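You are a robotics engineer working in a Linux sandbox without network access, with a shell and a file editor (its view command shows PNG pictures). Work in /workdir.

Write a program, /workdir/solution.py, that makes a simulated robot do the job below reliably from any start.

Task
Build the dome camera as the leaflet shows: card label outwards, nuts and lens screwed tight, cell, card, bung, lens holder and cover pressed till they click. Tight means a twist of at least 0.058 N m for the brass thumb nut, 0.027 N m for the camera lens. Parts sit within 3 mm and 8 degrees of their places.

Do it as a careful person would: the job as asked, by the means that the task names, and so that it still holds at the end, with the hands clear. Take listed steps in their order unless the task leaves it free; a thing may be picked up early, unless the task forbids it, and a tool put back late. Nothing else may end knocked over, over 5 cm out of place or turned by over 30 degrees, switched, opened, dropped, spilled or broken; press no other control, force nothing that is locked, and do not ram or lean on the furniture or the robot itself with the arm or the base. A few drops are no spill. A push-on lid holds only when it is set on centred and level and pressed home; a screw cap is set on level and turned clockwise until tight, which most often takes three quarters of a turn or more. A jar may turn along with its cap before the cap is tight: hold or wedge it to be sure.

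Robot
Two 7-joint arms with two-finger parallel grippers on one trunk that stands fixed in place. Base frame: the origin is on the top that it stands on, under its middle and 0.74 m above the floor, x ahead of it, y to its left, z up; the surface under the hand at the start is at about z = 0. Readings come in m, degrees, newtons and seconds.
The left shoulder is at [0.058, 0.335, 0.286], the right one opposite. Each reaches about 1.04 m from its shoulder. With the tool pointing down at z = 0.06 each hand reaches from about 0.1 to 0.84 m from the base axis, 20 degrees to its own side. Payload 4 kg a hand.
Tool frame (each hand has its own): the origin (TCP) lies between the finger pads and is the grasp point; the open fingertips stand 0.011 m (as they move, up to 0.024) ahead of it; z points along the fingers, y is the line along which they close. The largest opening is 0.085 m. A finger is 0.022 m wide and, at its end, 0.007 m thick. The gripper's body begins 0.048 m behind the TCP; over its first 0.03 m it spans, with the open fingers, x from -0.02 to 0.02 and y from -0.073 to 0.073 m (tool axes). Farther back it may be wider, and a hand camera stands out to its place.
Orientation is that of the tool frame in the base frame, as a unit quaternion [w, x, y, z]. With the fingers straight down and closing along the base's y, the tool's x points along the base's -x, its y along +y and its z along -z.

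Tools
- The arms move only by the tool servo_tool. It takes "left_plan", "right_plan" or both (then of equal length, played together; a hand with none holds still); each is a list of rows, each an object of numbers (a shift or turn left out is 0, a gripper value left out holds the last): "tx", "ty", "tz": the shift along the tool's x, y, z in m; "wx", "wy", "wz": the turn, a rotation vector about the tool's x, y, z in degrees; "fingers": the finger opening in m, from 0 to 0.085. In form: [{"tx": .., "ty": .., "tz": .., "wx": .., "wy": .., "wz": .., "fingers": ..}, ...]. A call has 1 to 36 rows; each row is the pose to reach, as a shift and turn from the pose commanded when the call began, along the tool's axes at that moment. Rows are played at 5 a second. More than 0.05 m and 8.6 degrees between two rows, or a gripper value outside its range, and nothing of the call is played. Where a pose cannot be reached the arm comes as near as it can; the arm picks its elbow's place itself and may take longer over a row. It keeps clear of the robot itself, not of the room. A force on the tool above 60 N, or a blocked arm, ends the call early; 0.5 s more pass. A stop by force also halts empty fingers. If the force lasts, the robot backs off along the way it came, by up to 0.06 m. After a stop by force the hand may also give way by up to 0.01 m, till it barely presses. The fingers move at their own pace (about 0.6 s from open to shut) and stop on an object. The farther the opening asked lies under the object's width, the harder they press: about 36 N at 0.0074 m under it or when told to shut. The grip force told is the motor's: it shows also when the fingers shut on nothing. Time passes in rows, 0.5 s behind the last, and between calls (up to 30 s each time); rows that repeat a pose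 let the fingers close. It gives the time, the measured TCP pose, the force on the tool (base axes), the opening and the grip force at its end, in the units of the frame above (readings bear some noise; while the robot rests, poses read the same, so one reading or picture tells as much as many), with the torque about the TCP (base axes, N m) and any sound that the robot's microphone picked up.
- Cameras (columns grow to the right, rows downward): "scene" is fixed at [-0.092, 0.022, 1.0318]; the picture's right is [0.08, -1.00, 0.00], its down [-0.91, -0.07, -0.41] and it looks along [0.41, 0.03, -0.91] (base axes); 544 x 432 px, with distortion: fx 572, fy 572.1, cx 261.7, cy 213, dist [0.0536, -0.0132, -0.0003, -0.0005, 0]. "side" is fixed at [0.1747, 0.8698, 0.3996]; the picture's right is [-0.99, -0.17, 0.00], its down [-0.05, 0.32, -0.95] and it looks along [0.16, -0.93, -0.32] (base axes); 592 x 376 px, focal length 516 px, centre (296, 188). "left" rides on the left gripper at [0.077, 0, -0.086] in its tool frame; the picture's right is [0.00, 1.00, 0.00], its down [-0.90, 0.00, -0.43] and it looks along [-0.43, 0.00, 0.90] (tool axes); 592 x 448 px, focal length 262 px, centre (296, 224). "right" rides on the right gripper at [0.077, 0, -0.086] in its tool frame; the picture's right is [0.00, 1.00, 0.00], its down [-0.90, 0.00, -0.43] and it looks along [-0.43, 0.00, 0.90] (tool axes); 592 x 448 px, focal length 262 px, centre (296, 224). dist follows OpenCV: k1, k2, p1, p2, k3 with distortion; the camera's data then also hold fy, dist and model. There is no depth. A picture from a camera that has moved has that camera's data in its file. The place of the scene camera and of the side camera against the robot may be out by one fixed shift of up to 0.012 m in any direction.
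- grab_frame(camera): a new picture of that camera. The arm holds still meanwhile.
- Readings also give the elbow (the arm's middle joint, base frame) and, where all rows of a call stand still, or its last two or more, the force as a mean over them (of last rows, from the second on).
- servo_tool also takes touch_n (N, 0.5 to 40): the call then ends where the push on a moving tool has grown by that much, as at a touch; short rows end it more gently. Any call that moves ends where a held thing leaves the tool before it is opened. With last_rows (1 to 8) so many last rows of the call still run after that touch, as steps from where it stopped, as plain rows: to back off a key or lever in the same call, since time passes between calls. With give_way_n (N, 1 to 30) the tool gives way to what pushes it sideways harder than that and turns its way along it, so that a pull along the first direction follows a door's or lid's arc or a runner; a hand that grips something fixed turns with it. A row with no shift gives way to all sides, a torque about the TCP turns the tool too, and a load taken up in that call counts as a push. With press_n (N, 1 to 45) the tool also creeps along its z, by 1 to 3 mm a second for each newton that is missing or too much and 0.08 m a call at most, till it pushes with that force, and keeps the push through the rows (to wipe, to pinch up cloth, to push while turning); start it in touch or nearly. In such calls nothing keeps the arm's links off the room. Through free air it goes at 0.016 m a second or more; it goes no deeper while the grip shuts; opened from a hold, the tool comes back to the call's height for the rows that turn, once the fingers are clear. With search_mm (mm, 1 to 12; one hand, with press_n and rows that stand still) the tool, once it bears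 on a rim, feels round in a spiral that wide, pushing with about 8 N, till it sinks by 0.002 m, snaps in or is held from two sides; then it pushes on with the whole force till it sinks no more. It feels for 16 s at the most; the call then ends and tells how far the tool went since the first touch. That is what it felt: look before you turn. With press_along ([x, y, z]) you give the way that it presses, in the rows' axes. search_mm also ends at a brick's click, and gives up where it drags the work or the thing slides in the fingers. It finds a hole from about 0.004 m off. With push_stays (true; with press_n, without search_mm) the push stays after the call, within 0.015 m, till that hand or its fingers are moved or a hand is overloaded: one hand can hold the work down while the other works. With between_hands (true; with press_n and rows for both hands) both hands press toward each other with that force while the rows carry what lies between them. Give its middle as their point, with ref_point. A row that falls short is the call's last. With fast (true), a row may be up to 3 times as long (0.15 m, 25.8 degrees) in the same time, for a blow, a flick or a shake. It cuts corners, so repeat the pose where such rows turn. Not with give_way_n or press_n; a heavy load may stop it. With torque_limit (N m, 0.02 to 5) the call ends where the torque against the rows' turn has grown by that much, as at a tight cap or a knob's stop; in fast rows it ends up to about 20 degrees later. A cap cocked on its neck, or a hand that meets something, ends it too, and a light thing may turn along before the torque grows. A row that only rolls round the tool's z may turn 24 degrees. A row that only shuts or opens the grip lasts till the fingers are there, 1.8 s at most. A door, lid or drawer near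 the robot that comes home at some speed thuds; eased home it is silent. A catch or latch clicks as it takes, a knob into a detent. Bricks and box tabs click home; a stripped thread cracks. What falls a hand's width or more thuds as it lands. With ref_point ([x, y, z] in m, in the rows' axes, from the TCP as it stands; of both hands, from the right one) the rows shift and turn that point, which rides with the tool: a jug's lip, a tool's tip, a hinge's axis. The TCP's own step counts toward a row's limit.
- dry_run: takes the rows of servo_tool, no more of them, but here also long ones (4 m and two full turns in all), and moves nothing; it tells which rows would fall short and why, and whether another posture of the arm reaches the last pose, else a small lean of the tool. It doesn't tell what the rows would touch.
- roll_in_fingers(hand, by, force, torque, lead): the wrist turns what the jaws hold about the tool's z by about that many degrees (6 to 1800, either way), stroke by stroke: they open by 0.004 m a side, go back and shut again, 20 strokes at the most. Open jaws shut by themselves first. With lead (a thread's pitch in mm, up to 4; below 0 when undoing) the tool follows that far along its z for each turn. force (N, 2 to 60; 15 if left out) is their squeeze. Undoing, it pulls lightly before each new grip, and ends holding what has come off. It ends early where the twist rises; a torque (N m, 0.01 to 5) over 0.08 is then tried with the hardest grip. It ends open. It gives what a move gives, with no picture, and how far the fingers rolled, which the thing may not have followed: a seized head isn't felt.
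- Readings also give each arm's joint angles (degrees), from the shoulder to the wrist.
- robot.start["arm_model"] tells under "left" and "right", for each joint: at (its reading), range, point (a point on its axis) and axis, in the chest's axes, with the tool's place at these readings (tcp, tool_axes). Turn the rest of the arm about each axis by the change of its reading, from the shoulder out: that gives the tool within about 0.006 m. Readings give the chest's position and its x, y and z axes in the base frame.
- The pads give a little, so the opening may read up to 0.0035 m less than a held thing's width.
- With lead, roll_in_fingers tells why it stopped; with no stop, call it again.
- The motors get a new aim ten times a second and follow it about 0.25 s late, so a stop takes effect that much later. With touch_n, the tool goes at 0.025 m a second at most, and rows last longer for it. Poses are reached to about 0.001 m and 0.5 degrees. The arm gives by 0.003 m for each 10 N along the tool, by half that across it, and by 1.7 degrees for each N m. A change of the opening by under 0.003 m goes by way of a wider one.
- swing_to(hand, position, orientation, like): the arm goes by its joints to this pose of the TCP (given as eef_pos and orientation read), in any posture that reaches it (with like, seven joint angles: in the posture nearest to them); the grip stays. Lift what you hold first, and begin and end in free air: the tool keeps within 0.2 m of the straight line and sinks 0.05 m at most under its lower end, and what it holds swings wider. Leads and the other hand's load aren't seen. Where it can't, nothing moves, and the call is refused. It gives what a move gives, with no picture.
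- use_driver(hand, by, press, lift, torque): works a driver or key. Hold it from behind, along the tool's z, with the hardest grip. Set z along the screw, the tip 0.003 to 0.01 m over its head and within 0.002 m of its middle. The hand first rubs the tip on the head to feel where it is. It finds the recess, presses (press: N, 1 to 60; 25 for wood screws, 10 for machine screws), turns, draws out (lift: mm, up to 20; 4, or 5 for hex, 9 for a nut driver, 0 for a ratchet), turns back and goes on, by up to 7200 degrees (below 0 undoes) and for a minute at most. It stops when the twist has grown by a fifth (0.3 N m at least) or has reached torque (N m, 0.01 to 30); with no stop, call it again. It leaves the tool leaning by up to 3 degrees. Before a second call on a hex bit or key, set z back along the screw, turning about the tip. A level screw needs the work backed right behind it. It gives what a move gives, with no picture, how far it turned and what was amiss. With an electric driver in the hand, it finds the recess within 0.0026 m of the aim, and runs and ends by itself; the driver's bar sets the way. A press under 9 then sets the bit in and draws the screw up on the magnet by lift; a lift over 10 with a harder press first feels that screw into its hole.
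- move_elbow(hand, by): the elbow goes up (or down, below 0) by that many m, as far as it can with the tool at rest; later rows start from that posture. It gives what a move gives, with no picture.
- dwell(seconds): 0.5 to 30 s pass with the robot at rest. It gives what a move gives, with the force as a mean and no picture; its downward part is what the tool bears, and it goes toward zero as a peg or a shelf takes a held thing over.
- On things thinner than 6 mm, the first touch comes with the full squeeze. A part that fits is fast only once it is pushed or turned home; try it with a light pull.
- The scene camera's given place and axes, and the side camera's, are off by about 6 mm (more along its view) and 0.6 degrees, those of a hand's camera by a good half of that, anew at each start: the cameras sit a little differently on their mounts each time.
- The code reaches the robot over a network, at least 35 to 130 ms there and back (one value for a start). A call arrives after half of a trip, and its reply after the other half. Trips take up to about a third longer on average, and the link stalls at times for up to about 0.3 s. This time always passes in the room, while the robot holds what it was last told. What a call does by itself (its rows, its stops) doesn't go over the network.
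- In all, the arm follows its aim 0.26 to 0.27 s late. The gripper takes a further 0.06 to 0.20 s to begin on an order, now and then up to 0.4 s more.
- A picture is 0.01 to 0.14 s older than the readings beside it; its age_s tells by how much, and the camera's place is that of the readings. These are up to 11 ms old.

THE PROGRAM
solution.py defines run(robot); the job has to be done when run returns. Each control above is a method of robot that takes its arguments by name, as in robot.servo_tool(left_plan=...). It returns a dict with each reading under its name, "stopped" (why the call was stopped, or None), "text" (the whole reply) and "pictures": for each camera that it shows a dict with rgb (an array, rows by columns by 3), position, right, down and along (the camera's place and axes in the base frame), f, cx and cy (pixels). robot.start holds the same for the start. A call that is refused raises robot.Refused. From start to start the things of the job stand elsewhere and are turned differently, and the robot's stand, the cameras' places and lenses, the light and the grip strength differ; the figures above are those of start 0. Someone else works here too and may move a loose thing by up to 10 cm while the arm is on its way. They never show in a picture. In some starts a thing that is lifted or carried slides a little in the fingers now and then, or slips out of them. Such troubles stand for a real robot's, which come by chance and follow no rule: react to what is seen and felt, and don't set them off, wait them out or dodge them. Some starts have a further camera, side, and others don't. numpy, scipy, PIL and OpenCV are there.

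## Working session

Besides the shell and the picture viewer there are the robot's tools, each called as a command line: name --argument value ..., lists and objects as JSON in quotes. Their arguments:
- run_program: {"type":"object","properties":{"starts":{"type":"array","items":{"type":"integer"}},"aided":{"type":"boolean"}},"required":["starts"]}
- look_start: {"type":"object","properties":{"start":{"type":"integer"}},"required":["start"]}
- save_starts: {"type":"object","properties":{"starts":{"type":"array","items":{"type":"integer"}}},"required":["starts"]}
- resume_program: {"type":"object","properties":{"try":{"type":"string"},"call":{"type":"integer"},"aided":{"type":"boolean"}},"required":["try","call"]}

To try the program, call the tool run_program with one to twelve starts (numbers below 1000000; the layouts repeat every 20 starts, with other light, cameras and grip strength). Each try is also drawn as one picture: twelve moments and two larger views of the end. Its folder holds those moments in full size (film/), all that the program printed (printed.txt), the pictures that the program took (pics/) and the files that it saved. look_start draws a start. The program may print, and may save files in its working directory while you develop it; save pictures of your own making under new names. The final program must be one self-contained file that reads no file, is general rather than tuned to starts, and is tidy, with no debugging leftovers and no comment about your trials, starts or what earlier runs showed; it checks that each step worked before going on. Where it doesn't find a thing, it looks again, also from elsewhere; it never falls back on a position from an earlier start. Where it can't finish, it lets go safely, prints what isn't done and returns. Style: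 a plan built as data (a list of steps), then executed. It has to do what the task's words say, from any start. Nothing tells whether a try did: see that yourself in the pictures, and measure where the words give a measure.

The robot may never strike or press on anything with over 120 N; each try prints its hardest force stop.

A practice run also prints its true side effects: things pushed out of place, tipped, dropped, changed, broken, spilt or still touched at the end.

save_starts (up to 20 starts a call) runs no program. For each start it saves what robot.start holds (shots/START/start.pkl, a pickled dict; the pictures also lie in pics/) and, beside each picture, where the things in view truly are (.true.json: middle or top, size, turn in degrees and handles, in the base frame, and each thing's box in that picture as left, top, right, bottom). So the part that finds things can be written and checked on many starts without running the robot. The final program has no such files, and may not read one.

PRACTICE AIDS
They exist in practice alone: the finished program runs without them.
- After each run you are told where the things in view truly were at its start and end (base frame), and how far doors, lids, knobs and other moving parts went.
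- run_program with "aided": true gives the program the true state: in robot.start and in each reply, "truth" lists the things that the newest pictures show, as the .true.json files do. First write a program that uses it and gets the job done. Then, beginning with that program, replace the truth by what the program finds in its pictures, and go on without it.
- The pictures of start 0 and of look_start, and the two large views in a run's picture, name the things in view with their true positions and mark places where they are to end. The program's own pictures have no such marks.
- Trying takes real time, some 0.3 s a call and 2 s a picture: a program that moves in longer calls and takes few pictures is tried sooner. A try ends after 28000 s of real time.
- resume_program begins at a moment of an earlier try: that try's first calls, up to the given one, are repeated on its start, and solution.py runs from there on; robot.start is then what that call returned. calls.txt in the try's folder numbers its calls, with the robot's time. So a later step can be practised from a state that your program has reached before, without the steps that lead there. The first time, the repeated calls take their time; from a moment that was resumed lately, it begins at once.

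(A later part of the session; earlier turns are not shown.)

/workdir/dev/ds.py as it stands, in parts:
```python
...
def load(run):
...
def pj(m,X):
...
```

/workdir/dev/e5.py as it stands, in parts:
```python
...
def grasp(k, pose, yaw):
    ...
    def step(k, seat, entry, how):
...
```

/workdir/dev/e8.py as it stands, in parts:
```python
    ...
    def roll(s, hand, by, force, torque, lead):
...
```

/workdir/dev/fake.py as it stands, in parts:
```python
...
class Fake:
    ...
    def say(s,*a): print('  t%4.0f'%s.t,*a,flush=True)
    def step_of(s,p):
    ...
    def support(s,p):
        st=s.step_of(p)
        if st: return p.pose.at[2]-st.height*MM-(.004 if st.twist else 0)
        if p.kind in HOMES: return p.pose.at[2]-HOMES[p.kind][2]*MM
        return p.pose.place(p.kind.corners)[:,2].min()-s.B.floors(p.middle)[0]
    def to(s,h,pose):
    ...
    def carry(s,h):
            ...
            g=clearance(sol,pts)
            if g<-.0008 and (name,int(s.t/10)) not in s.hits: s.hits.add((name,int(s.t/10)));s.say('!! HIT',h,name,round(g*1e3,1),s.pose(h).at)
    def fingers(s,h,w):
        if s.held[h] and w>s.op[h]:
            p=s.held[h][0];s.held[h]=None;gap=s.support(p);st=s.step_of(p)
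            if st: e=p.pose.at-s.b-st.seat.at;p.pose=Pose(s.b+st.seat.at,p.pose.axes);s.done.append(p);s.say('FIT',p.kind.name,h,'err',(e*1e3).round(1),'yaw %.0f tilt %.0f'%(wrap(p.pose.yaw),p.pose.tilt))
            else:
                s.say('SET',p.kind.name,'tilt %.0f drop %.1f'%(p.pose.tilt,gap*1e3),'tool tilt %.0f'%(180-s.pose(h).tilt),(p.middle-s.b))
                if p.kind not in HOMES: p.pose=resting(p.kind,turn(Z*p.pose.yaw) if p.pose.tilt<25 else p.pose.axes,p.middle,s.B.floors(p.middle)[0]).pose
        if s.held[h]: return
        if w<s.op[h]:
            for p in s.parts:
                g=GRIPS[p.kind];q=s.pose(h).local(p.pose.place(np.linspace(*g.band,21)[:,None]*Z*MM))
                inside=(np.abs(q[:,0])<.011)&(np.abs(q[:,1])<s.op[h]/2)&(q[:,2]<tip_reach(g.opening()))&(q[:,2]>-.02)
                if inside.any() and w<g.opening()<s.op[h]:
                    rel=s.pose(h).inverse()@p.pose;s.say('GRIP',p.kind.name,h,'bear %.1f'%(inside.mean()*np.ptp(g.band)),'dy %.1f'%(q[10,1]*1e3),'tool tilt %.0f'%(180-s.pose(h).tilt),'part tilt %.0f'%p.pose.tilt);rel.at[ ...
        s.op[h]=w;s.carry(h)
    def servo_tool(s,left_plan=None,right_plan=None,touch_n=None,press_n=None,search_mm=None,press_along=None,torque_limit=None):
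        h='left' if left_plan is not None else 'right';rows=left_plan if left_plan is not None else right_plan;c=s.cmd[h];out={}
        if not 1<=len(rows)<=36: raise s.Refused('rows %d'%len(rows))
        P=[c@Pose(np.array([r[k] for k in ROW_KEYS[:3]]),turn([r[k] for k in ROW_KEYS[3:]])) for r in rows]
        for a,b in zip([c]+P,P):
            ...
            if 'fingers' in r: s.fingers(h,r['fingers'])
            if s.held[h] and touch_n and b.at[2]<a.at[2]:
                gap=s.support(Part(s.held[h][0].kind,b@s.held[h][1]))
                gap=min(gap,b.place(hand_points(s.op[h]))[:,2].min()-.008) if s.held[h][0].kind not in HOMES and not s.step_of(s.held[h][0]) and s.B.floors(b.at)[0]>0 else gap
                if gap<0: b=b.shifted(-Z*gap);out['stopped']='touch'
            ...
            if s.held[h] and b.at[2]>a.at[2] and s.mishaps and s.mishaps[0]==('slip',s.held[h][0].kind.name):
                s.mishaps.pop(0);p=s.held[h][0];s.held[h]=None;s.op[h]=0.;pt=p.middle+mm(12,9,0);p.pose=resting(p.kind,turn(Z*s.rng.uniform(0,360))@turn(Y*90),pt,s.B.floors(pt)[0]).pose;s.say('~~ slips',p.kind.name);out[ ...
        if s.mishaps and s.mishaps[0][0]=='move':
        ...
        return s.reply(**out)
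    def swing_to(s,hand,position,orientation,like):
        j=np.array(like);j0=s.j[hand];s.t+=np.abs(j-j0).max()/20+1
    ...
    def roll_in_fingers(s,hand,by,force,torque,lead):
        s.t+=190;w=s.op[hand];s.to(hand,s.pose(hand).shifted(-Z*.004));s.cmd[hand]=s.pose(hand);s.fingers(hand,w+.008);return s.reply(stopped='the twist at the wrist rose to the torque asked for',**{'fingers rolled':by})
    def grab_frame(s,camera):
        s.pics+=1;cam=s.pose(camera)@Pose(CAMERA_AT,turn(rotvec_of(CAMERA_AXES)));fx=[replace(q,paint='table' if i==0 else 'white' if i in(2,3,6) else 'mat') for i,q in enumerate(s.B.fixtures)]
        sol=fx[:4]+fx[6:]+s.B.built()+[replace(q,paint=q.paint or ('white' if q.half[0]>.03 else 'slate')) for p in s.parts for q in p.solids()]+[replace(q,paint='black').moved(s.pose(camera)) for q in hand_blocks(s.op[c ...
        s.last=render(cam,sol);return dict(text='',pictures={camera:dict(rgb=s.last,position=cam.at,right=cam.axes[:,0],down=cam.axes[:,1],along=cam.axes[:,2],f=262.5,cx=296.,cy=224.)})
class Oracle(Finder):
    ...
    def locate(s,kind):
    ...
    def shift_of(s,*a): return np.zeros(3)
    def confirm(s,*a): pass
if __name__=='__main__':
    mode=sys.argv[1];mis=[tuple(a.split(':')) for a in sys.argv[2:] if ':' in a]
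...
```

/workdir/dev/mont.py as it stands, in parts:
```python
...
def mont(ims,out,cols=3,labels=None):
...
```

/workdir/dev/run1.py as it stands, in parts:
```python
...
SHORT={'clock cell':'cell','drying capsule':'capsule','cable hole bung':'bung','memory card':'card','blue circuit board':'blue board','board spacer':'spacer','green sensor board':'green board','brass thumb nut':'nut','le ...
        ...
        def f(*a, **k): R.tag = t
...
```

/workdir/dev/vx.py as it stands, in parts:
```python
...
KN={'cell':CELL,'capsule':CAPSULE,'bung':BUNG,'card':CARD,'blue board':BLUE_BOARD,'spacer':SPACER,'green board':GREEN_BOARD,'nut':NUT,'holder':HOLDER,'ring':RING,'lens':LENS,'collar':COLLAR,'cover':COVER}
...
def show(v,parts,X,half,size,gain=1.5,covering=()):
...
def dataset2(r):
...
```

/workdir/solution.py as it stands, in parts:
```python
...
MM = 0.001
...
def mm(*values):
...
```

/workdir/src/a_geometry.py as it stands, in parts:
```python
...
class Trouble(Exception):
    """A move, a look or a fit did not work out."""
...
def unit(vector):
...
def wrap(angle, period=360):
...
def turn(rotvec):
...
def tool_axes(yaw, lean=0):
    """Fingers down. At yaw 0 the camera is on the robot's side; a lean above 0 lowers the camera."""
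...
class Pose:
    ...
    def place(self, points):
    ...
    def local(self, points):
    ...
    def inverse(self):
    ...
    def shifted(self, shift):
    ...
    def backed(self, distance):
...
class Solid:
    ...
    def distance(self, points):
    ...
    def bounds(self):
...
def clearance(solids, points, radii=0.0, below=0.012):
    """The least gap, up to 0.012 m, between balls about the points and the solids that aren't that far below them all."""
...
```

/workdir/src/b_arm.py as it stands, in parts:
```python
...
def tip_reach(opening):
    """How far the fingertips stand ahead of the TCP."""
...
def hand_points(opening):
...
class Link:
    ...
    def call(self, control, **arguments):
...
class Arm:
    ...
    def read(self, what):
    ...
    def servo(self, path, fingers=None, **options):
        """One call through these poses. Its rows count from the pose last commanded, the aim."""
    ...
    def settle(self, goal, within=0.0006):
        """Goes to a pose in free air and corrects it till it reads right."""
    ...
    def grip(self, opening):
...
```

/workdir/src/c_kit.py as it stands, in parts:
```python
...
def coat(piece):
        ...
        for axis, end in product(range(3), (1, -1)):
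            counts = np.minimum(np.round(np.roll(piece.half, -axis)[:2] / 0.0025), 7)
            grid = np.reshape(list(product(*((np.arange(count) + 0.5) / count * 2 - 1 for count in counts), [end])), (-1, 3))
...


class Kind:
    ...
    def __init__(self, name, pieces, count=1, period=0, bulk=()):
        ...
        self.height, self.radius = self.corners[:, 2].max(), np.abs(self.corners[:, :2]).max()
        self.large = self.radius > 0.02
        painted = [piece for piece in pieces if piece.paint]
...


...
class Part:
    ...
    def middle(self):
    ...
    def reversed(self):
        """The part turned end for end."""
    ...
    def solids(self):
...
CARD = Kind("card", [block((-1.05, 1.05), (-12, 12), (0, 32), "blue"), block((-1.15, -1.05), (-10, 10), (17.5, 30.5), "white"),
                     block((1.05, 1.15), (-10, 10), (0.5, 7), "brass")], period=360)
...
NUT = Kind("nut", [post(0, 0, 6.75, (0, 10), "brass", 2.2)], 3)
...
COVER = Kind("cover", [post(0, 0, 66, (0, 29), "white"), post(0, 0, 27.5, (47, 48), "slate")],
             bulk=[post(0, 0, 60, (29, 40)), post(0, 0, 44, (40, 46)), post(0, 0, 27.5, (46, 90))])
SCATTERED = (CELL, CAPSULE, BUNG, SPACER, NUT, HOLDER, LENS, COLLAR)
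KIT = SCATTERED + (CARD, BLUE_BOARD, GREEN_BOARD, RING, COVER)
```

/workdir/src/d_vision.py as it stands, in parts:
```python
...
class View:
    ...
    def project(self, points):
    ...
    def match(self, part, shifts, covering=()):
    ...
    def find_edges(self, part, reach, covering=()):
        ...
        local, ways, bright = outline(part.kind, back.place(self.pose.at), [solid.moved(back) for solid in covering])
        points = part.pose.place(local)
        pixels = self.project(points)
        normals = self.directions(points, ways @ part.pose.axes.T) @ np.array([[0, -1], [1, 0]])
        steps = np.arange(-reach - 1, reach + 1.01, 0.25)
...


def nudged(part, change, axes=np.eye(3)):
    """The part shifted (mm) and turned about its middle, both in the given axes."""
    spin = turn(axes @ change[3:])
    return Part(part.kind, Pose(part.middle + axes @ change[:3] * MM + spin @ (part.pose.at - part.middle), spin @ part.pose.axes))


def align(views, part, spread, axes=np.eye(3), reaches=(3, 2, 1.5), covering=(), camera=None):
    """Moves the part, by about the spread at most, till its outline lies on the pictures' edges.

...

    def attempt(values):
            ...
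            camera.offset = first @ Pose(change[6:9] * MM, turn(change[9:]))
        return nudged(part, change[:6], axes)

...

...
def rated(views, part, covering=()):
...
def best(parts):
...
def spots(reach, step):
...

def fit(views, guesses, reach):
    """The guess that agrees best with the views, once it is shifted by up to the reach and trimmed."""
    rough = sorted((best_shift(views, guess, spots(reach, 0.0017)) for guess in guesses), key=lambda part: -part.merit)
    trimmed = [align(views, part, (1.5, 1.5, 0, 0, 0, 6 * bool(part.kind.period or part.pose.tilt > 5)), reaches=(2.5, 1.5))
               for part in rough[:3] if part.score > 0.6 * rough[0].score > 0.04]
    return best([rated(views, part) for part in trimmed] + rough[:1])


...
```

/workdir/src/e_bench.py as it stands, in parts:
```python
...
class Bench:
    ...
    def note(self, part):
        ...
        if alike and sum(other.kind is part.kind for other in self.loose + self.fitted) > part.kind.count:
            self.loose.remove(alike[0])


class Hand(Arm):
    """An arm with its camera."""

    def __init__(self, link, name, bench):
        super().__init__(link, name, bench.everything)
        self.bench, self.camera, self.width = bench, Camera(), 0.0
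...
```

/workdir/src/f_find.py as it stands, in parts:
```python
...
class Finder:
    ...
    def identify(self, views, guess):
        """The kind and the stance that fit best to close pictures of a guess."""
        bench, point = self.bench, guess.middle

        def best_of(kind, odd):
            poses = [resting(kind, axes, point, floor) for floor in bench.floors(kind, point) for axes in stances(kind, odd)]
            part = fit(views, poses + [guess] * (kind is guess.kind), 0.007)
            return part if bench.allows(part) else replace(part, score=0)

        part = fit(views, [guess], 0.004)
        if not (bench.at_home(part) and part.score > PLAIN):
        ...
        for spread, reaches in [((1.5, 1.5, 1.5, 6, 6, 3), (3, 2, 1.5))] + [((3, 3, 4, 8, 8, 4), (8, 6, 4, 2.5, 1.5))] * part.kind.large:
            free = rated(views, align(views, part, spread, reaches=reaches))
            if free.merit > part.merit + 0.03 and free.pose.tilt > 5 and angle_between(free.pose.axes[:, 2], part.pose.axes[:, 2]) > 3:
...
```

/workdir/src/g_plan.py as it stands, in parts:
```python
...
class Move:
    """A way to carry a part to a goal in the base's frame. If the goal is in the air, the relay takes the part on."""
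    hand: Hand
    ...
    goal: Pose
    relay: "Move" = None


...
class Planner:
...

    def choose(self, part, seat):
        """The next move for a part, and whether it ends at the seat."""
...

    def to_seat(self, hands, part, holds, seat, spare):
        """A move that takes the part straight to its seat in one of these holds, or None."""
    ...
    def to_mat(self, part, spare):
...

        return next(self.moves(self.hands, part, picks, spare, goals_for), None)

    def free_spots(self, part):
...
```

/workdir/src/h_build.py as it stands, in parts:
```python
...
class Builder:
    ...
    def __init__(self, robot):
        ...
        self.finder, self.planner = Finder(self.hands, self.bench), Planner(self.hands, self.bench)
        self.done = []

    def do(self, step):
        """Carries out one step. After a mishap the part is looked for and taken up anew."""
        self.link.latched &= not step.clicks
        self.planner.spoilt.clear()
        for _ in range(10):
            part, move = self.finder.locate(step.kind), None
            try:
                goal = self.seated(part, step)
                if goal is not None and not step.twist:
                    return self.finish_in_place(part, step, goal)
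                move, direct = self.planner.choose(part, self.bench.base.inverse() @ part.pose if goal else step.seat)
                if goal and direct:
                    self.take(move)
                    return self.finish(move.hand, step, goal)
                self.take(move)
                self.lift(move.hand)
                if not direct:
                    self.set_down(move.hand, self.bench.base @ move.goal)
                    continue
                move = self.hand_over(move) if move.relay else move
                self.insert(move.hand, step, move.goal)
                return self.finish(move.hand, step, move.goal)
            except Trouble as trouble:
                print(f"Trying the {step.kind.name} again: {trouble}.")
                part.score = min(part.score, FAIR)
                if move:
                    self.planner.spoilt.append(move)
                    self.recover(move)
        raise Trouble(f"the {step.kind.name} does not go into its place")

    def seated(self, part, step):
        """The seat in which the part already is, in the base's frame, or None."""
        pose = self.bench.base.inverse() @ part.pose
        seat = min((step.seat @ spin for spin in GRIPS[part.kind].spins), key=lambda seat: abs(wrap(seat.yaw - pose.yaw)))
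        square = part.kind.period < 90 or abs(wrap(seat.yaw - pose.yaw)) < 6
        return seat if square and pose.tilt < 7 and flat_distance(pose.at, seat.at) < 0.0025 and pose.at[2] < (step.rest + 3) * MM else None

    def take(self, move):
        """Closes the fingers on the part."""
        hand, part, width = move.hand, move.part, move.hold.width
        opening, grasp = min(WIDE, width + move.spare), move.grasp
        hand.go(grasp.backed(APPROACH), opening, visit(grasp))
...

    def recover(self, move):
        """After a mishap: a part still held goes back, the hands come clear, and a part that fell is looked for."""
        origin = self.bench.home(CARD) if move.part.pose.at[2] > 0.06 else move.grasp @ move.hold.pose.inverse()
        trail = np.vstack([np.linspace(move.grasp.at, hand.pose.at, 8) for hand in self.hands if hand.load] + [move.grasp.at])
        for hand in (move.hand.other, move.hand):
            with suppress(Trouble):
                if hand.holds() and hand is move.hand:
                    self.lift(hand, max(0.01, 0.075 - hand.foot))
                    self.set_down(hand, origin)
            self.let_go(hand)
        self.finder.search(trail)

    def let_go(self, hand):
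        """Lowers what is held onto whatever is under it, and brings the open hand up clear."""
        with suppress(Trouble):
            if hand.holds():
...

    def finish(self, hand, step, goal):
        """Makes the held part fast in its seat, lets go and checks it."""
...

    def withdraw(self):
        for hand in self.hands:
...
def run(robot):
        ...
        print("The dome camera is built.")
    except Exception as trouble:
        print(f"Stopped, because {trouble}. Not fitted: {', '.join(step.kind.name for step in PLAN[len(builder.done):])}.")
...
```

```bash
cd /workdir && python - <<'E'
s=open('src/h_build.py').read()
def cut(a,b,new):
    global s
    i=s.index(a); j=s.index(b,i); s=s[:i]+new+s[j:]
s=s.replace("        self.done = []\n","        self.done, self.move = [], None\n")
cut('    def do(self','    def seated(','''    def do(self, step):
        """Carries out one step. After a mishap the part is looked for and taken up anew."""
        self.link.latched &= not step.clicks
        for _ in range(10):
            part, self.move = self.finder.locate(step.kind), None
            try:
                seat = self.attempt(step, part)
            except Trouble as trouble:
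                print(f"Trying the {step.kind.name} again: {trouble}.")
                part.score, seat = min(part.score, FAIR), None
                self.recover(self.move)
            if seat:
                self.bench.fit(Part(step.kind, seat))
                self.done.append(step)
                return self.relatch()
        raise Trouble(f"the {step.kind.name} does not go into its place")

    def attempt(self, step, part):
        """One go at a step. Gives the seat that the part has taken, or None if it was only stood up on the mat."""
        seat = self.seated(part, step)
        if seat and not step.twist:
            if step.clicks:
                self.push(step, (12, 20, 30, 40))
            return seat
        move = self.planner.choose(part, step.seat, may_stage=not seat)
        self.take(move)
        if not seat:
            self.lift(move.hand)
            if move.staging:
                return self.set_down(move.hand, self.bench.base @ move.goal)
            move = self.hand_over(move) if move.relay else move
            self.insert(move.hand, step, move.goal)
        self.fasten(move.hand, step, move.goal)
        if not (seat or step.clicks):
            self.finder.confirm(move.hand, Part(step.kind, move.goal))
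        return move.goal

''')
s=s.replace('''        hand, part, width = move.hand, move.part, move.hold.width
''','''        self.move, hand, part, width = move, move.hand, move.part, move.hold.width
''')
cut('    def recover(','    def let_go(','''    def recover(self, move):
        """After a mishap: a part still held goes back, the hands come clear, and a part that fell is looked for."""
        if move is None:
            return
        self.planner.spoilt.append(move)
        hand, trail = move.hand, np.linspace(move.grasp.at, move.hand.pose.at, 8)
        with suppress(Trouble):
            if hand.holds():
                self.lift(hand, max(0.01, 0.075 - hand.foot))
                self.set_down(hand, self.bench.home(CARD) if move.part.pose.at[2] > 0.06 else move.grasp @ move.hold.pose.inverse())
        self.let_go(hand)
        self.let_go(hand.other)
        self.finder.search(trail)

''')
cut('    def finish(','    def withdraw(','''    def fasten(self, hand, step, goal):
        """Makes the held part fast in its seat and lets go."""
        self.bench.note(Part(step.kind, self.bench.base @ goal, SURE, True))
        if step.twist:
            return self.screw(hand, step, goal)
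        for force in (8, 13, 18) * step.clicks:
            if not self.link.latched:
                self.press(hand, force)
        self.release(hand, TO_RELEASE)
        if step.clicks and not self.link.latched:
            raise Trouble("it needs a harder push than the grip bears")

    def screw(self, hand, step, goal):
        """Turns the part on its thread till it is tight. A stop that comes early has to come twice."""
        self.press(hand, 2, 6)
        opening, hand.load = hand.opening + 0.008, None
        expected, rolled, stops, why = 360 * (step.rest - step.height) / step.pitch, 0, 0, ""
        while stops <= (rolled < 0.85 * expected) and rolled < 2 * expected + 720 and "nothing" not in why:
            if hand.opening > opening - 0.004:
                hand.settle(Pose(np.r_[self.bench.base.place(goal.at)[:2], hand.aim.at[2]], tool_axes(hand.aim.yaw)))
            reply = self.link.call("roll_in_fingers", hand=hand.name, by=720, force=20, torque=step.twist, lead=step.pitch)
            hand.aim, why = hand.pose, str(reply["stopped"])
            rolled += max(reply.get("fingers rolled", 0), 45)
            stops = stops + 1 if "twist" in why else 0
        hand.grip(opening)
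        hand.move(hand.aim.backed(APPROACH))
        if not stops:
            raise Trouble("it does not come tight")

    def push(self, step, forces):
        """Presses on the step's part with the fingertips, ever harder, till a catch has snapped."""
        opening, top = step.rim * MM, self.bench.base.place(mm(*step.place, step.rest) + Z * step.kind.height)
        options = [(0, Pose(top + Z * 0.003, tool_axes(yaw)).backed(tip_reach(opening)), None) for yaw in range(0, 360, 15)]
        for hand, pose, _ in islice(self.planner.ranked(self.hands, options, None, opening, 0), int(not self.link.latched)):
            hand.go(pose.backed(APPROACH), opening, visit(pose))
            hand.settle(pose.backed(0.003))
            hand.servo([pose.backed(-depth * MM) for depth in range(-1, 11, 2)], touch_n=2)
            for force in forces:
                if not self.link.latched:
                    self.press(hand, force)
            self.press(hand, 1, 6)
            hand.move(hand.aim.backed(APPROACH))
        if not self.link.latched:
            raise Trouble("it does not click")

    def relatch(self):
        """If a catch has sprung open under later parts, it is pressed home again through the uppermost that can pass it on."""
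        try:
            self.push(next(step for step in reversed(self.done) if not step.twist), (3, 8, 15))
        except Trouble:
            print(f"A catch under the {self.done[-1].kind.name} has sprung open and does not click again.")

''')
open('src/h_build.py','w').write(s)

s=open('src/g_plan.py').read()
cut('    def choose(','    def to_seat(','''    def choose(self, part, seat, may_stage):
        """The next move for a part: to its seat if possible, and with the fingers well open if possible."""
        for spare in (TO_PICK, TO_SQUEEZE_IN):
            steady = part.pose.tilt < (60 if part.kind is CARD else 5)
            move = self.to_seat(self.hands, part, plain_holds(part.kind), seat, spare) if steady else None
            if move is None and may_stage:
                move = self.to_other_hand(part, seat, spare) if part.kind is CARD else self.to_mat(part, spare)
            if move:
                return move
        raise Trouble("no hand can take hold of it")

''')
s=s.replace('''    """A way to carry a part to a goal in the base's frame. If the goal is in the air, the relay takes the part on."""''','''    """A way to carry a part to a goal in the base's frame: its seat, a spot for staging, or where a relay takes it on."""''')
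s=s.replace('''    relay: "Move" = None
''','''    staging: bool = False
    relay: "Move" = None
''')
s=s.replace('''        return next(self.moves(self.hands, part, picks, spare, goals_for), None)
''','''        return next((replace(move, staging=True) for move in self.moves(self.hands, part, picks, spare, goals_for)), None)
''')
open('src/g_plan.py','w').write(s)

s=open('src/e_bench.py').read()
s=s.replace('''            self.loose.remove(alike[0])
''','''            self.loose.remove(alike[0])

    def fit(self, part):
        """Counts a part, given in the base's frame, as fitted."""
        taken = self.occupants(Part(part.kind, self.base @ part.pose))
        self.loose = [other for other in self.loose if other.kind is not part.kind or other not in taken]
        self.fitted.append(part)
''')
open('src/e_bench.py','w').write(s)

# ---- dev: fake robot
s=open('dev/fake.py').read()
s=s.replace("s.B.floors(p.middle)","s.B.floors(p.kind,p.middle)").replace("s.B.floors(b.at)","s.B.floors(NUT,b.at)").replace("s.B.floors(pt)","s.B.floors(p.kind,pt)")
s=s.replace("        if p.kind in HOMES: return p.pose.at[2]-HOMES[p.kind][2]*MM","        if s.B.at_home(p): return p.pose.at[2]-HOMES[p.kind][2]*MM")
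cut("    def fingers(s,h,w):","    def servo_tool(","""    def fingers(s,h,w):
        o='left' if h=='right' else 'right'
        if s.held[h] and w>s.op[h]:
            p=s.held[h][0];s.held[h]=None;gap=s.support(p);st=s.step_of(p)
            if s.held[o]: s.say('HANDED',p.middle-s.b)
            elif st: e=p.pose.at-s.b-st.seat.at;p.pose=Pose(s.b+st.seat.at,p.pose.axes);s.done.append(p);s.say('FIT',p.kind.name,h,'err',(e*1e3).round(1),'yaw %.0f tilt %.0f'%(wrap(p.pose.yaw),p.pose.tilt))
            else:
                s.say('SET',p.kind.name,'tilt %.0f drop %.1f'%(p.pose.tilt,gap*1e3),'tool tilt %.0f'%(180-s.pose(h).tilt),(p.middle-s.b))
                if not s.B.at_home(p): p.pose=resting(p.kind,turn(Z*p.pose.yaw) if p.pose.tilt<25 else p.pose.axes,p.middle,s.B.floors(p.kind,p.middle)[0]).pose
        if s.held[h]: return
        if w<s.op[h]:
            for p in s.parts:
                g=GRIPS[p.kind];q=s.pose(h).local(p.pose.place(np.linspace(*g.band,21)[:,None]*Z*MM));gw=g.width*MM
                if p.kind is CARD and abs(p.pose.axes[:,1]@s.pose(h).axes[:,1])>.7: gw=.024
                inside=(np.abs(q[:,0])<.011)&(np.abs(q[:,1])<s.op[h]/2)&(q[:,2]<tip_reach(gw))&(q[:,2]>-.02)
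                if inside.any() and w<gw<s.op[h]:
                    rel=s.pose(h).inverse()@p.pose;s.say('GRIP',p.kind.name,h,'bear %.1f'%(inside.mean()*np.ptp(g.band)),'dy %.1f'%(q[10,1]*1e3),'tool tilt %.0f'%(180-s.pose(h).tilt),'part tilt %.0f'%p.pose.tilt);rel.at[1]-=q[10,1];s.held[h]=p,rel;w=gw;break
        s.op[h]=w;s.carry(h)
""")
s=s.replace("            if s.held[h] and touch_n and b.at[2]<a.at[2]:","            if touch_n==1.5 and b.place(hand_points(s.op[h]))[:,2].min()<s.B.floors(NUT,b.at)[0]: out['stopped']='touch';break\n            if s.held[h] and touch_n and b.at[2]<a.at[2]:")
s=s.replace("p.pose=resting(p.kind,turn(Z*s.rng.uniform(0,360))@turn(Y*90),pt,","pt=s.free(p) if p.kind not in SCATTERED else pt;p.pose=resting(p.kind,turn(Z*s.rng.uniform(0,360))@turn(Y*90*(not p.kind.large)*s.rng.choice([1,-1])),pt,")
s=s.replace("    def swing_to(","""    def free(s,p):
        for r in np.linspace(.03,.2,400):
            pt=p.middle*[1,1,0]+turn(Z*s.rng.uniform(0,360))@X*r+Z*.012
            if clearance([q for o in s.parts if o is not p for q in o.solids()]+[q for q in s.B.everything() if q.bounds[1][2]>.009],pt[None],p.kind.radius*1.4+.015)>0: return pt
    def swing_to(""")
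s=s.replace("**{'fingers rolled':by}","**{'fingers rolled':2000}").replace("s.to(hand,s.pose(hand).shifted(-Z*.004))","s.to(hand,s.pose(hand).shifted(-Z*(.004 if lead>.6 else .0021)))").replace("st.height*MM-(.004 if st.twist else 0)","st.rest*MM")
s=s.replace("paint='table' if i==0 else 'white' if i in(2,3,6) else 'mat'","paint='table' if i==0 else 'white' if i in(1,2,6) else 'mat'").replace("sol=fx[:4]+fx[6:]+","sol=fx[:3]+fx[5:]+")
s=s.replace("[replace(q,paint=q.paint or ('white' if q.half[0]>.03 else 'slate'))","[replace(q,paint=q.paint or ('white' if q.half[0]>.03 else 'slate' if q.half[0]>.01 else 'metal'))")
s=s.replace("    def confirm(s,*a): pass","    def confirm(s,*a): pass\n    def search(s,*a): pass")
s=s.replace("            if g<-.0008 and","            if g<-.0008 and not(name=='card' and s.held[o]) and")
open('dev/fake.py','w').write(s)
E
sed -i 's/except Exception as trouble:/except Trouble as trouble:/' src/h_build.py; ./build; time python dev/fake.py plan 0 slip:card "slip:blue board" "slip:lamp ring" slip:cover 2>&1 | tail -60
```

```text
1824 solution.py
=== layout 0 [0.32 0.03 0.  ]
  t  12 GRIP cell left bear 10.7 dy 0.4 tool tilt 0 part tilt 0
  t  24 FIT cell left err [0.3 0.1 1. ] yaw -0 tilt 0
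  t  32 GRIP capsule left bear 12.6 dy 0.0 tool tilt 0 part tilt 0
  t  44 FIT capsule left err [-0.   0.   0.1] yaw -165 tilt 0
  t  52 GRIP bung left bear 8.1 dy -0.2 tool tilt 0 part tilt 0
  t  64 FIT bung left err [0.  0.  2.2] yaw 0 tilt 0
  t  80 GRIP card right bear 12.2 dy 0.1 tool tilt 0 part tilt 0
  t  81 ~~ slips card
Trying the card again: it slipped out of the fingers.
  t  91 GRIP card right bear 18.3 dy -0.3 tool tilt 0 part tilt 90
  t 105 GRIP card left bear 12.2 dy 0.0 tool tilt 45 part tilt 45
  t 106 HANDED [0.13   0.0413 0.0863]
  t 123 FIT card left err [0. 0. 0.] yaw 0 tilt 0
  t 131 GRIP blue board left bear 1.6 dy 0.0 tool tilt 0 part tilt 0
  t 132 ~~ slips blue board
Trying the blue board again: it slipped out of the fingers.
  t 143 GRIP blue board left bear 1.4 dy -0.0 tool tilt 0 part tilt 0
  t 161 FIT blue board left err [-0.  0.  0.] yaw 0 tilt 0
  t 170 GRIP spacer left bear 8.0 dy -0.0 tool tilt 0 part tilt 0
  t 185 FIT spacer left err [-0.  0.  0.] yaw 15 tilt 0
  t 193 GRIP spacer left bear 8.0 dy 0.2 tool tilt 0 part tilt 0
  t 206 FIT spacer left err [-0. -0.  0.] yaw -60 tilt 0
  t 213 GRIP spacer left bear 8.0 dy 0.0 tool tilt 0 part tilt 0
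  t 226 FIT spacer left err [ 0. -0.  0.] yaw 15 tilt 0
  t 235 GRIP green board left bear 1.6 dy -0.0 tool tilt 0 part tilt 0
  t 248 FIT green board left err [0.  0.  0.1] yaw 0 tilt 0
  t 260 GRIP nut left bear 8.1 dy 0.2 tool tilt 10 part tilt 0
  t 276 SET nut tilt 0 drop 0.0 tool tilt 10 [0.0999 0.0601 0.013 ]
  t 283 GRIP nut left bear 4.8 dy 0.1 tool tilt 0 part tilt 0
  t 483 FIT nut left err [-0.   0.   0.4] yaw 165 tilt 0
  t 492 GRIP nut left bear 4.8 dy -0.3 tool tilt 0 part tilt 0
  t 692 FIT nut left err [ 0.3 -0.3  0.3] yaw 15 tilt 0
  t 706 GRIP nut left bear 4.8 dy -0.0 tool tilt 0 part tilt 0
  t 907 FIT nut left err [-0.   0.   0.4] yaw 15 tilt 0
  t 916 GRIP lens holder left bear 6.3 dy -0.3 tool tilt 0 part tilt 0
  t 930 FIT lens holder left err [-0.   0.   0.3] yaw 0 tilt 0
  t 937 GRIP lamp ring left bear 5.0 dy -0.1 tool tilt 0 part tilt 0
  t 938 ~~ slips lamp ring
Trying the lamp ring again: it slipped out of the fingers.
  t 946 GRIP lamp ring left bear 3.3 dy -0.0 tool tilt 0 part tilt 0
  t 959 FIT lamp ring left err [-0.   0.   0.2] yaw 0 tilt 0
  t 967 GRIP lens left bear 13.5 dy -0.0 tool tilt 20 part tilt 0
  t 980 SET lens tilt 0 drop 0.0 tool tilt 20 [ 0.1    -0.06    0.0185]
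  t 987 GRIP lens left bear 10.3 dy 0.2 tool tilt 0 part tilt 0
  t1187 FIT lens left err [-0.   0.   0.2] yaw -165 tilt 0
  t1196 GRIP collar left bear 12.0 dy 0.0 tool tilt 0 part tilt 0
  t1209 FIT collar left err [-0.   0.   0.2] yaw -180 tilt 0
  t1218 GRIP cover left bear 10.0 dy 0.0 tool tilt 0 part tilt 0
  t1219 ~~ slips cover
Trying the cover again: it slipped out of the fingers.
  t1220 !! HIT left cover -9.4 [ 0.4198 -0.2647  0.1016]
  t1227 GRIP cover left bear 10.0 dy -0.3 tool tilt 0 part tilt 0
  t1242 FIT cover left err [-0.2  0.4  1.3] yaw 30 tilt 0
The dome camera is built.
--- done 17 sim 1247 cpu 29 pics 0
real	0m30.212s
user	0m29.470s
sys	0m0.535s
```

```bash
cd /workdir && sed -i 's/    except Trouble as trouble:\n        print(f"Stopped/XX/' src/h_build.py && python - <<'E'
s=open('src/h_build.py').read()
s=s.replace('''    except Trouble as trouble:
        print(f"Stopped''','''    except Exception as trouble:
        print(f"Stopped''')
open('src/h_build.py','w').write(s)
E
cat > dev/v1.py <<'E'
# replays identify on logged close views: v1.py GLOB [kind filter]
from vx import *
import re
cv2.setNumThreads(1)
KINDS={k.name:k for k in KIT}
for run in sorted(glob.glob('/workdir/runs/'+sys.argv[1])):
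    ms,mk,ck=dataset2(run.split('/')[-1]);byi={m['index']:m for m in ms};pics=[];out=[];cks={int(f[-6:-4]):pickle.load(open(f,'rb')) for f in glob.glob(run+'/ck*.pkl')}
    def bench_at(i):
        c=cks[i];b=Bench();b.set_base(Pose(c['mat']));b.base=Pose(*c['base']);up=lambda t:Part(KINDS[t[0]],Pose(t[1],t[2]),t[3],t[4])
        b.loose=[up(p) for p in c['loose']];b.fitted=[up(p) for p in c['fitted']];return b
    b=bench_at(min(cks));seen=set()
    for l in open(run+'/log.txt'):
        m=re.match(r'\d+ PIC (\d+)',l)
        if m: pics.append(int(m[1]))
        m=re.match(r'# === STEP (\d+)',l)
        if m: b=bench_at(int(m[1]))
        m=re.match(r'# identify (\d) views: (.*?) \[(.*?)\] tilt (\d+) yaw (\S+) s (\S+) (?:ERR \[(.*?)\] true tilt (\d+) yaw (\S+))?',l)
        if not m or (len(sys.argv)>2 and not re.search(sys.argv[2],m[2])): continue
        k=KINDS[m[2]];c=np.array(m[3].split(),float)/1e3;ok=bool(m[7]) and np.linalg.norm(np.array(m[7].split(),float))<4 or k is COVER
        key=(m[2],tuple((c*100).round()))
        if key in seen or (ok and k in SCATTERED and float(m[6])>.45 and int(m[8])<5): continue
        seen.add(key);vs=[mk(byi[i]) for i in pics[-int(m[1]):]];t0=time.time()
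        g=Part(k,Pose(c-Z*k.height/2,turn(Z*float(m[5])*(int(m[4])<5))));p=Finder([],b).identify(vs,g)
        e=(p.middle-c)*1e3+(np.array(m[7].split(),float) if m[7] else 0)
        out.append('%s%s %s>%s%.2f t%d%s%s'%('' if ok else '**',k.name,m[6],'' if p.kind is k else p.kind.name+' ',p.merit,p.pose.tilt,'' if b.allows(p) else ' NO',' e%s/t%s'%(e.round(1),m[8]) if ok and (np.abs(e).max()>1.2 or p.pose.tilt>3) else ''))
    print(run[-7:],', '.join(out),flush=True)
E
cd dev; (python v1.py '011_start[0124]' > /tmp/a.txt 2>&1 &); timeout 560 python v1.py '011_start[89]'; timeout 200 python v1.py '011_start1?'; cat /tmp/a.txt
```

```text
Traceback (most recent call last):
  File "/workdir/dev/v1.py", line 23, in <module>
    g=Part(k,Pose(c-Z*k.height/2,turn(Z*float(m[5])*(int(m[4])<5))));p=Finder([],b).identify(vs,g)
                                                                       ~~~~~~~~~~~~~~~~~~~~~^^^^^^
  File "/workdir/src/f_find.py", line 201, in identify
    for spread, reaches in [((1.5, 1.5, 1.5, 6, 6, 3), (3, 2, 1.5))] + [((3, 3, 4, 8, 8, 4), (8, 6, 4, 2.5, 1.5))] * part.kind.large:
                                                                       ~~~~~~~~~~~~~~~~~~~~~~~~~~~~~~~~~~~~~~~~~~~~^~~~~~~~~~~~~~~~~
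TypeError: can't multiply sequence by non-int of type 'numpy.bool'Traceback (most recent call last):
  File "/workdir/dev/v1.py", line 23, in <module>
    g=Part(k,Pose(c-Z*k.height/2,turn(Z*float(m[5])*(int(m[4])<5))));p=Finder([],b).identify(vs,g)
                                                                       ~~~~~~~~~~~~~~~~~~~~~^^^^^^
  File "/workdir/src/f_find.py", line 201, in identify
    for spread, reaches in [((1.5, 1.5, 1.5, 6, 6, 3), (3, 2, 1.5))] + [((3, 3, 4, 8, 8, 4), (8, 6, 4, 2.5, 1.5))] * part.kind.large:
                                                                       ~~~~~~~~~~~~~~~~~~~~~~~~~~~~~~~~~~~~~~~~~~~~^~~~~~~~~~~~~~~~~
TypeError: can't multiply sequence by non-int of type 'numpy.bool'
Traceback (most recent call last):
  File "/workdir/dev/v1.py", line 23, in <module>
    g=Part(k,Pose(c-Z*k.height/2,turn(Z*float(m[5])*(int(m[4])<5))));p=Finder([],b).identify(vs,g)
                                                                       ~~~~~~~~~~~~~~~~~~~~~^^^^^^
  File "/workdir/src/f_find.py", line 201, in identify
    for spread, reaches in [((1.5, 1.5, 1.5, 6, 6, 3), (3, 2, 1.5))] + [((3, 3, 4, 8, 8, 4), (8, 6, 4, 2.5, 1.5))] * part.kind.large:
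                                                                       ~~~~~~~~~~~~~~~~~~~~~~~~~~~~~~~~~~~~~~~~~~~~^~~~~~~~~~~~~~~~~
TypeError: can't multiply sequence by non-int of type 'numpy.bool'
```

```bash
cd /workdir && sed -i 's/self.large = self.radius > 0.02/self.large = bool(self.radius > 0.02)/' src/c_kit.py; cd dev; (python v1.py '011_start[0124]' > /tmp/a.txt 2>&1 &); timeout 460 python v1.py '011_start[89]'; timeout 100 python v1.py '011_start1?'; cat /tmp/a.txt
```

```text
_start8 **cell 0.06>0.06 t25, **bung 0.29>collar 0.15 t0, **bung 0.23>lens holder 0.19 t0, **lens holder 0.22>lens 0.21 t90, **lens holder 0.12>0.11 t90, card 0.38>0.28 t0 e[-2.1  0.1  0.3]/t0, blue board 0.45>0.59 t0, green board 0.25>0.58 t0, **cell 0.12>0.08 t25, **spacer 0.27>0.20 t90, nut 0.36>collar 0.04 t25 e[  5.1   7.  -11.5]/t0
_start9 **spacer 0.24>collar 0.01 t25, lens holder 0.43>0.44 t0, **lamp ring 0.23>0.39 t172, card 0.41>0.26 t0, **card 0.08>0.12 t140, **card 0.23>0.15 t180, **card 0.28>0.12 t0, **card 0.28>0.10 t29, **card 0.28>0.14 t120, **card 0.34>0.09 t0, **card 0.33>0.10 t0, **card 0.32>0.10 t0
start11 lens holder 0.45>0.46 t0, card 0.46>0.32 t0, blue board 0.43>0.63 t0, green board 0.28>0.59 t0, lamp ring 0.66>0.49 t0, lamp ring 0.24>0.22 t180 e[0.6 0.7 0.2]/t0, cover 0.57>0.57 t0
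start14 **cell 0.39>0.26 t25, **spacer 0.22>0.22 t0, bung 0.43>0.43 t0, card 0.47>0.33 t0 e[-2.5  1.2  0.3]/t0, blue board 0.33>0.63 t0, green board 0.36>0.58 t0
_start0 **cell 0.02>0.01 t90, **spacer 0.20>0.19 t83, **cell 0.43>0.29 t25, **bung 0.30>0.30 t0, **cell 0.33>0.13 t0, **spacer 0.40>collar 0.02 t0, **bung 0.28>collar 0.13 t0, **spacer 0.28>0.29 t0, **lens holder 0.23>0.23 t180, **spacer 0.34>lens 0.08 t0, **spacer 0.32>cell 0.00 t0 NO, **spacer 0.29>0.28 t90, **bung 0.16>0.15 t0, **cell 0.19>0.18 t0, **spacer 0.29>0.29 t0, **bung 0.32>cell 0.17 t0, **spacer 0.15>0.21 t90, **spacer 0.31>0.25 t90, **cell 0.11>0.11 t0, **cell 0.14>spacer 0.23 t90, **spacer 0.27>0.21 t90, cell 0.33>0.26 t90 e[ 0.2 -1.  -1. ]/t90, **bung 0.33>collar 0.14 t0, **cell 0.31>collar 0.13 t0, card 0.39>0.29 t29 e[-1.5 -0.2 -1.6]/t0, blue board 0.31>0.62 t0
_start1 lens holder 0.37>0.39 t0, card 0.40>0.34 t0 e[-2.4 -0.1  0.3]/t0, blue board 0.35>0.63 t0, green board 0.23>0.55 t0, lamp ring 0.61>0.47 t0, cover 0.46>0.52 t5 e[ 1.3 -1.3 -2.8]/tNone
_start2 lens holder 0.40>0.39 t0, **spacer 0.27>0.28 t0, **cell 0.12>spacer 0.25 t74 NO, **spacer 0.19>0.19 t0, **lens holder 0.23>0.24 t0, **cell 0.13>0.10 t25, **spacer 0.16>0.13 t90, **cell 0.15>spacer 0.26 t78 NO, card 0.36>0.28 t29 e[-1.9 -0.8 -1.6]/t0
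_start4 card 0.36>0.29 t0, blue board 0.44>0.62 t0, green board 0.30>0.62 t0, lamp ring 0.62>0.45 t0, lamp ring 0.24>0.22 t180 e[0.8 0.2 0.2]/t0, collar 0.32>0.33 t0, cover 0.60>0.60 t0
```

```bash
cd /workdir/dev && python c3.py card ring 2>&1 | tail -12 || true; cat > c4.py <<'E'
from vx import *
name=sys.argv[1];k=KN[name];half=float(sys.argv[2])/1e3;ims=[];lab=[]
for run in sys.argv[3:]:
    ms,mk,ck=dataset2(run);c=[]
    for m in ms:
        for t in m['truth'] or []:
            if SHORT.get(t['name'])==name and t['tilt']<3 and m['tag']=='close':
                X=np.array(t['centre']);u,d=pj(m,X)
                if 200<u[0]<390 and 150<u[1]<290 and 0<d<.23: c.append((m,t))
    for m,t in c[:2]:
        v=mk(m);p=Part(k,Pose(np.r_[t['centre'][:2],HOMES[k][2]*MM],turn(Z*(t['yaw']+90))))
        p=align([v],best_shift([v],p,spots(.001,.0005)),(.5,.5,0,0,0,2));e,cc,sh=v.match(p,np.zeros((1,3)))[:,0]
        ims+=[show(v,[],p.middle,half,230),show(v,[p],p.middle,half,230)];lab+=['%.2f*%.2f'%(e,cc),'']
mont(ims,'/workdir/v/a.png',4,lab)
E
python c4.py card 24 011_start1 011_start14 011_start0
```

```text
Traceback (most recent call last):
  File "/workdir/dev/c3.py", line 18, in <module>
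    cols=lookup(v.colours,v.project(p.pose.place(k.skin[f]))[None])[0]-np.outer(.6*(np.clip(k.normals[f,2],0,1)-1),np.eye(3)[0])
         ~~~~~~^^^^^^^^^^^^^^^^^^^^^^^^^^^^^^^^^^^^^^^^^^^^^^^^^^^^
  File "/workdir/src/d_vision.py", line 33, in lookup
    return cv2.remap(image, np.ascontiguousarray(pixels, np.float32), None, smooth, borderMode=cv2.BORDER_CONSTANT)
           ~~~~~~~~~^^^^^^^^^^^^^^^^^^^^^^^^^^^^^^^^^^^^^^^^^^^^^^^^^^^^^^^^^^^^^^^^^^^^^^^^^^^^^^^^^^^^^^^^^^^^^^^
cv2.error: OpenCV(4.12.0) /io/opencv/modules/imgproc/src/imgwarp.cpp:1703: error: (-215:Assertion failed) !_map1.empty() in function 'remap'
```

View /workdir/v/a.png

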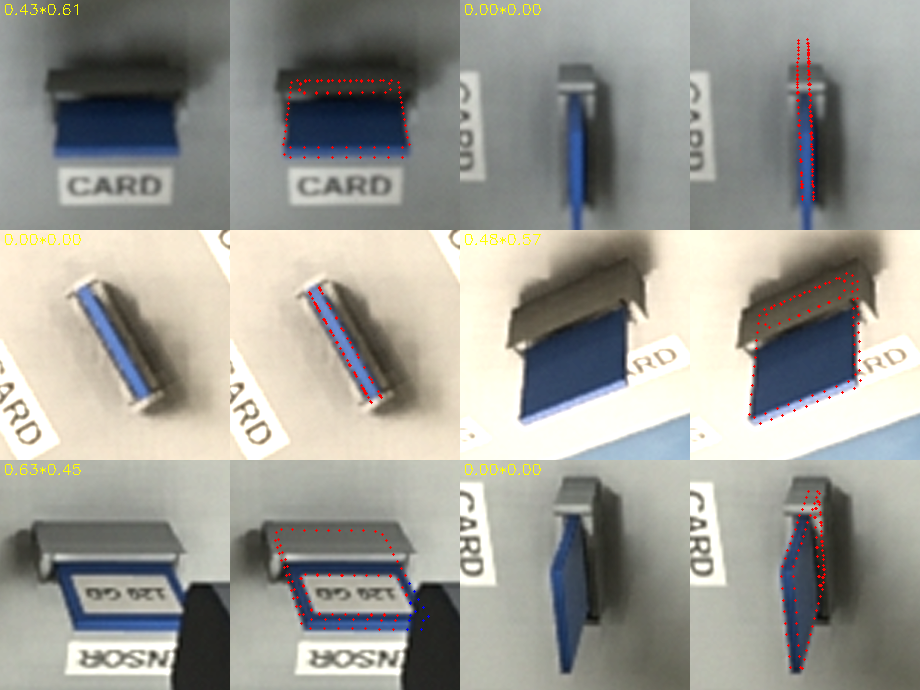

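```bash
cd /workdir && python - <<'E'
def sub(f, a, b):
    s=open(f).read(); assert s.count(a)==1, (f,a); open(f,'w').write(s.replace(a,b))
sub('src/c_kit.py','np.minimum(np.round(np.roll(piece.half, -axis)[:2] / 0.0025), 7)','np.minimum((np.roll(piece.half, -axis)[:2] + 0.0015) // 0.0025, 7)')
sub('src/d_vision.py','''def fit(views, guesses, reach):''','''def fit(views, guesses, reach, covering=()):''')
sub('src/d_vision.py','''    rough = sorted((best_shift(views, guess, spots(reach, 0.0017)) for guess in guesses), key=lambda part: -part.merit)
    trimmed = [align(views, part, (1.5, 1.5, 0, 0, 0, 6 * bool(part.kind.period or part.pose.tilt > 5)), reaches=(2.5, 1.5))
               for part in rough[:3] if part.score > 0.6 * rough[0].score > 0.04]
    return best([rated(views, part) for part in trimmed] + rough[:1])
''','''    rough = sorted((best_shift(views, guess, spots(reach, 0.0017), covering) for guess in guesses), key=lambda part: -part.merit)
    trimmed = [align(views, part, (1.5, 1.5, 0, 0, 0, 6 * bool(part.kind.period or part.pose.tilt > 5)), (2.5, 1.5), covering)
               for part in rough[:3] if part.score > 0.6 * rough[0].score > 0.04]
    return best([rated(views, part, covering) for part in trimmed] + rough[:1])
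''')
sub('src/d_vision.py','''def nudged(part, change, axes=np.eye(3)):
    """The part shifted (mm) and turned about its middle, both in the given axes."""
    spin = turn(axes @ change[3:])
    return Part(part.kind, Pose(part.middle + axes @ change[:3] * MM + spin''','''def nudged(part, change):
    """The part shifted (mm) and turned about its middle."""
    spin = turn(change[3:])
    return Part(part.kind, Pose(part.middle + change[:3] * MM + spin''')
sub('src/d_vision.py','def align(views, part, spread, axes=np.eye(3), reaches','def align(views, part, spread, reaches')
sub('src/d_vision.py','nudged(part, change[:6], axes)','nudged(part, change[:6])')
sub('src/d_vision.py','''        points = part.pose.place(local)
        pixels = self.project(points)
''','''        if not len(local):
            return local, np.empty((0, 2)), np.empty(0), np.empty(0)
        points = part.pose.place(local)
        pixels = self.project(points)
''')
sub('src/f_find.py','''        bench, point = self.bench, guess.middle

''','''        bench, point = self.bench, guess.middle
        covering = [solid for solid in bench.fixtures + bench.built()
                    if 0.011 < solid.bounds[1][2] < 0.1 and solid.distance(point[None])[0] < guess.kind.radius + 0.01]

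''')
sub('src/f_find.py','(kind is guess.kind), 0.007)','(kind is guess.kind), 0.007, covering)')
sub('src/f_find.py','fit(views, [guess], 0.004)','fit(views, [guess], 0.004, covering)')
sub('src/f_find.py','rated(views, align(views, part, spread, reaches=reaches))','rated(views, align(views, part, spread, reaches, covering), covering)')
E
cd dev; python c4.py ring 32 011_start1 011_start4
```

```text
(no output)
```

View /workdir/v/a.png

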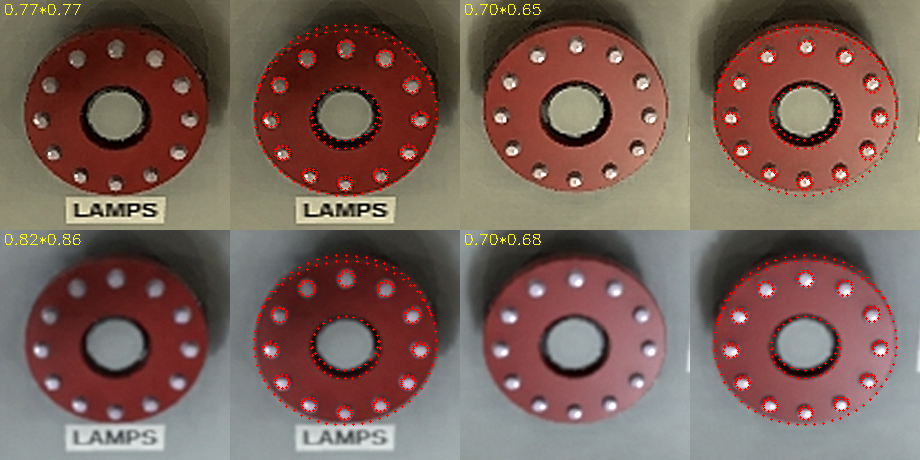

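```bash
cd /workdir/dev && cat > c5.py <<'E'
from vx import *
name=sys.argv[1];k=KN[name];c=[]
for run in sorted(glob.glob('/workdir/runs/011_*')):
    ms,mk,ck=dataset2(run.split('/')[-1])
    for m in ms:
        for t in m['truth'] or []:
            if SHORT.get(t['name'])==name and t['tilt']<3:
                X=np.array(t['centre']);u,d=pj(m,X);r=unit(np.array(m['position'])-X)
                if 40<u[0]<550 and 30<u[1]<270 and 0<d<.2: c.append((r[2]+np.linalg.norm(np.array(m['position'])-X)*2,len(c),m,t,run))
c.sort();ims=[];print(c[0][3])
for _,_,m,t,run in c[:12:2]:
    v=dataset2(run.split('/')[-1])[1](m);p=Part(k,Pose(np.r_[t['centre'][:2],t['foot_top_z'][0]],turn(Z*(t['yaw']+90))))
    p=align([v],best_shift([v],p,spots(.001,.0005)),(.5,.5,0,0,0,2));ims+=[show(v,[],p.middle,.036,230),show(v,[p],p.middle,.036,230)]
mont(ims,'/workdir/v/a.png',4,['']*12)
E
python c5.py ring
```

```text
{'name': 'night lamp ring', 'centre': [0.33, -0.155, 0.02], 'size': [0.05, 0.05, 0.006], 'yaw': -90.0, 'tilt': 0, 'foot_top_z': [0.017, 0.023]}
```

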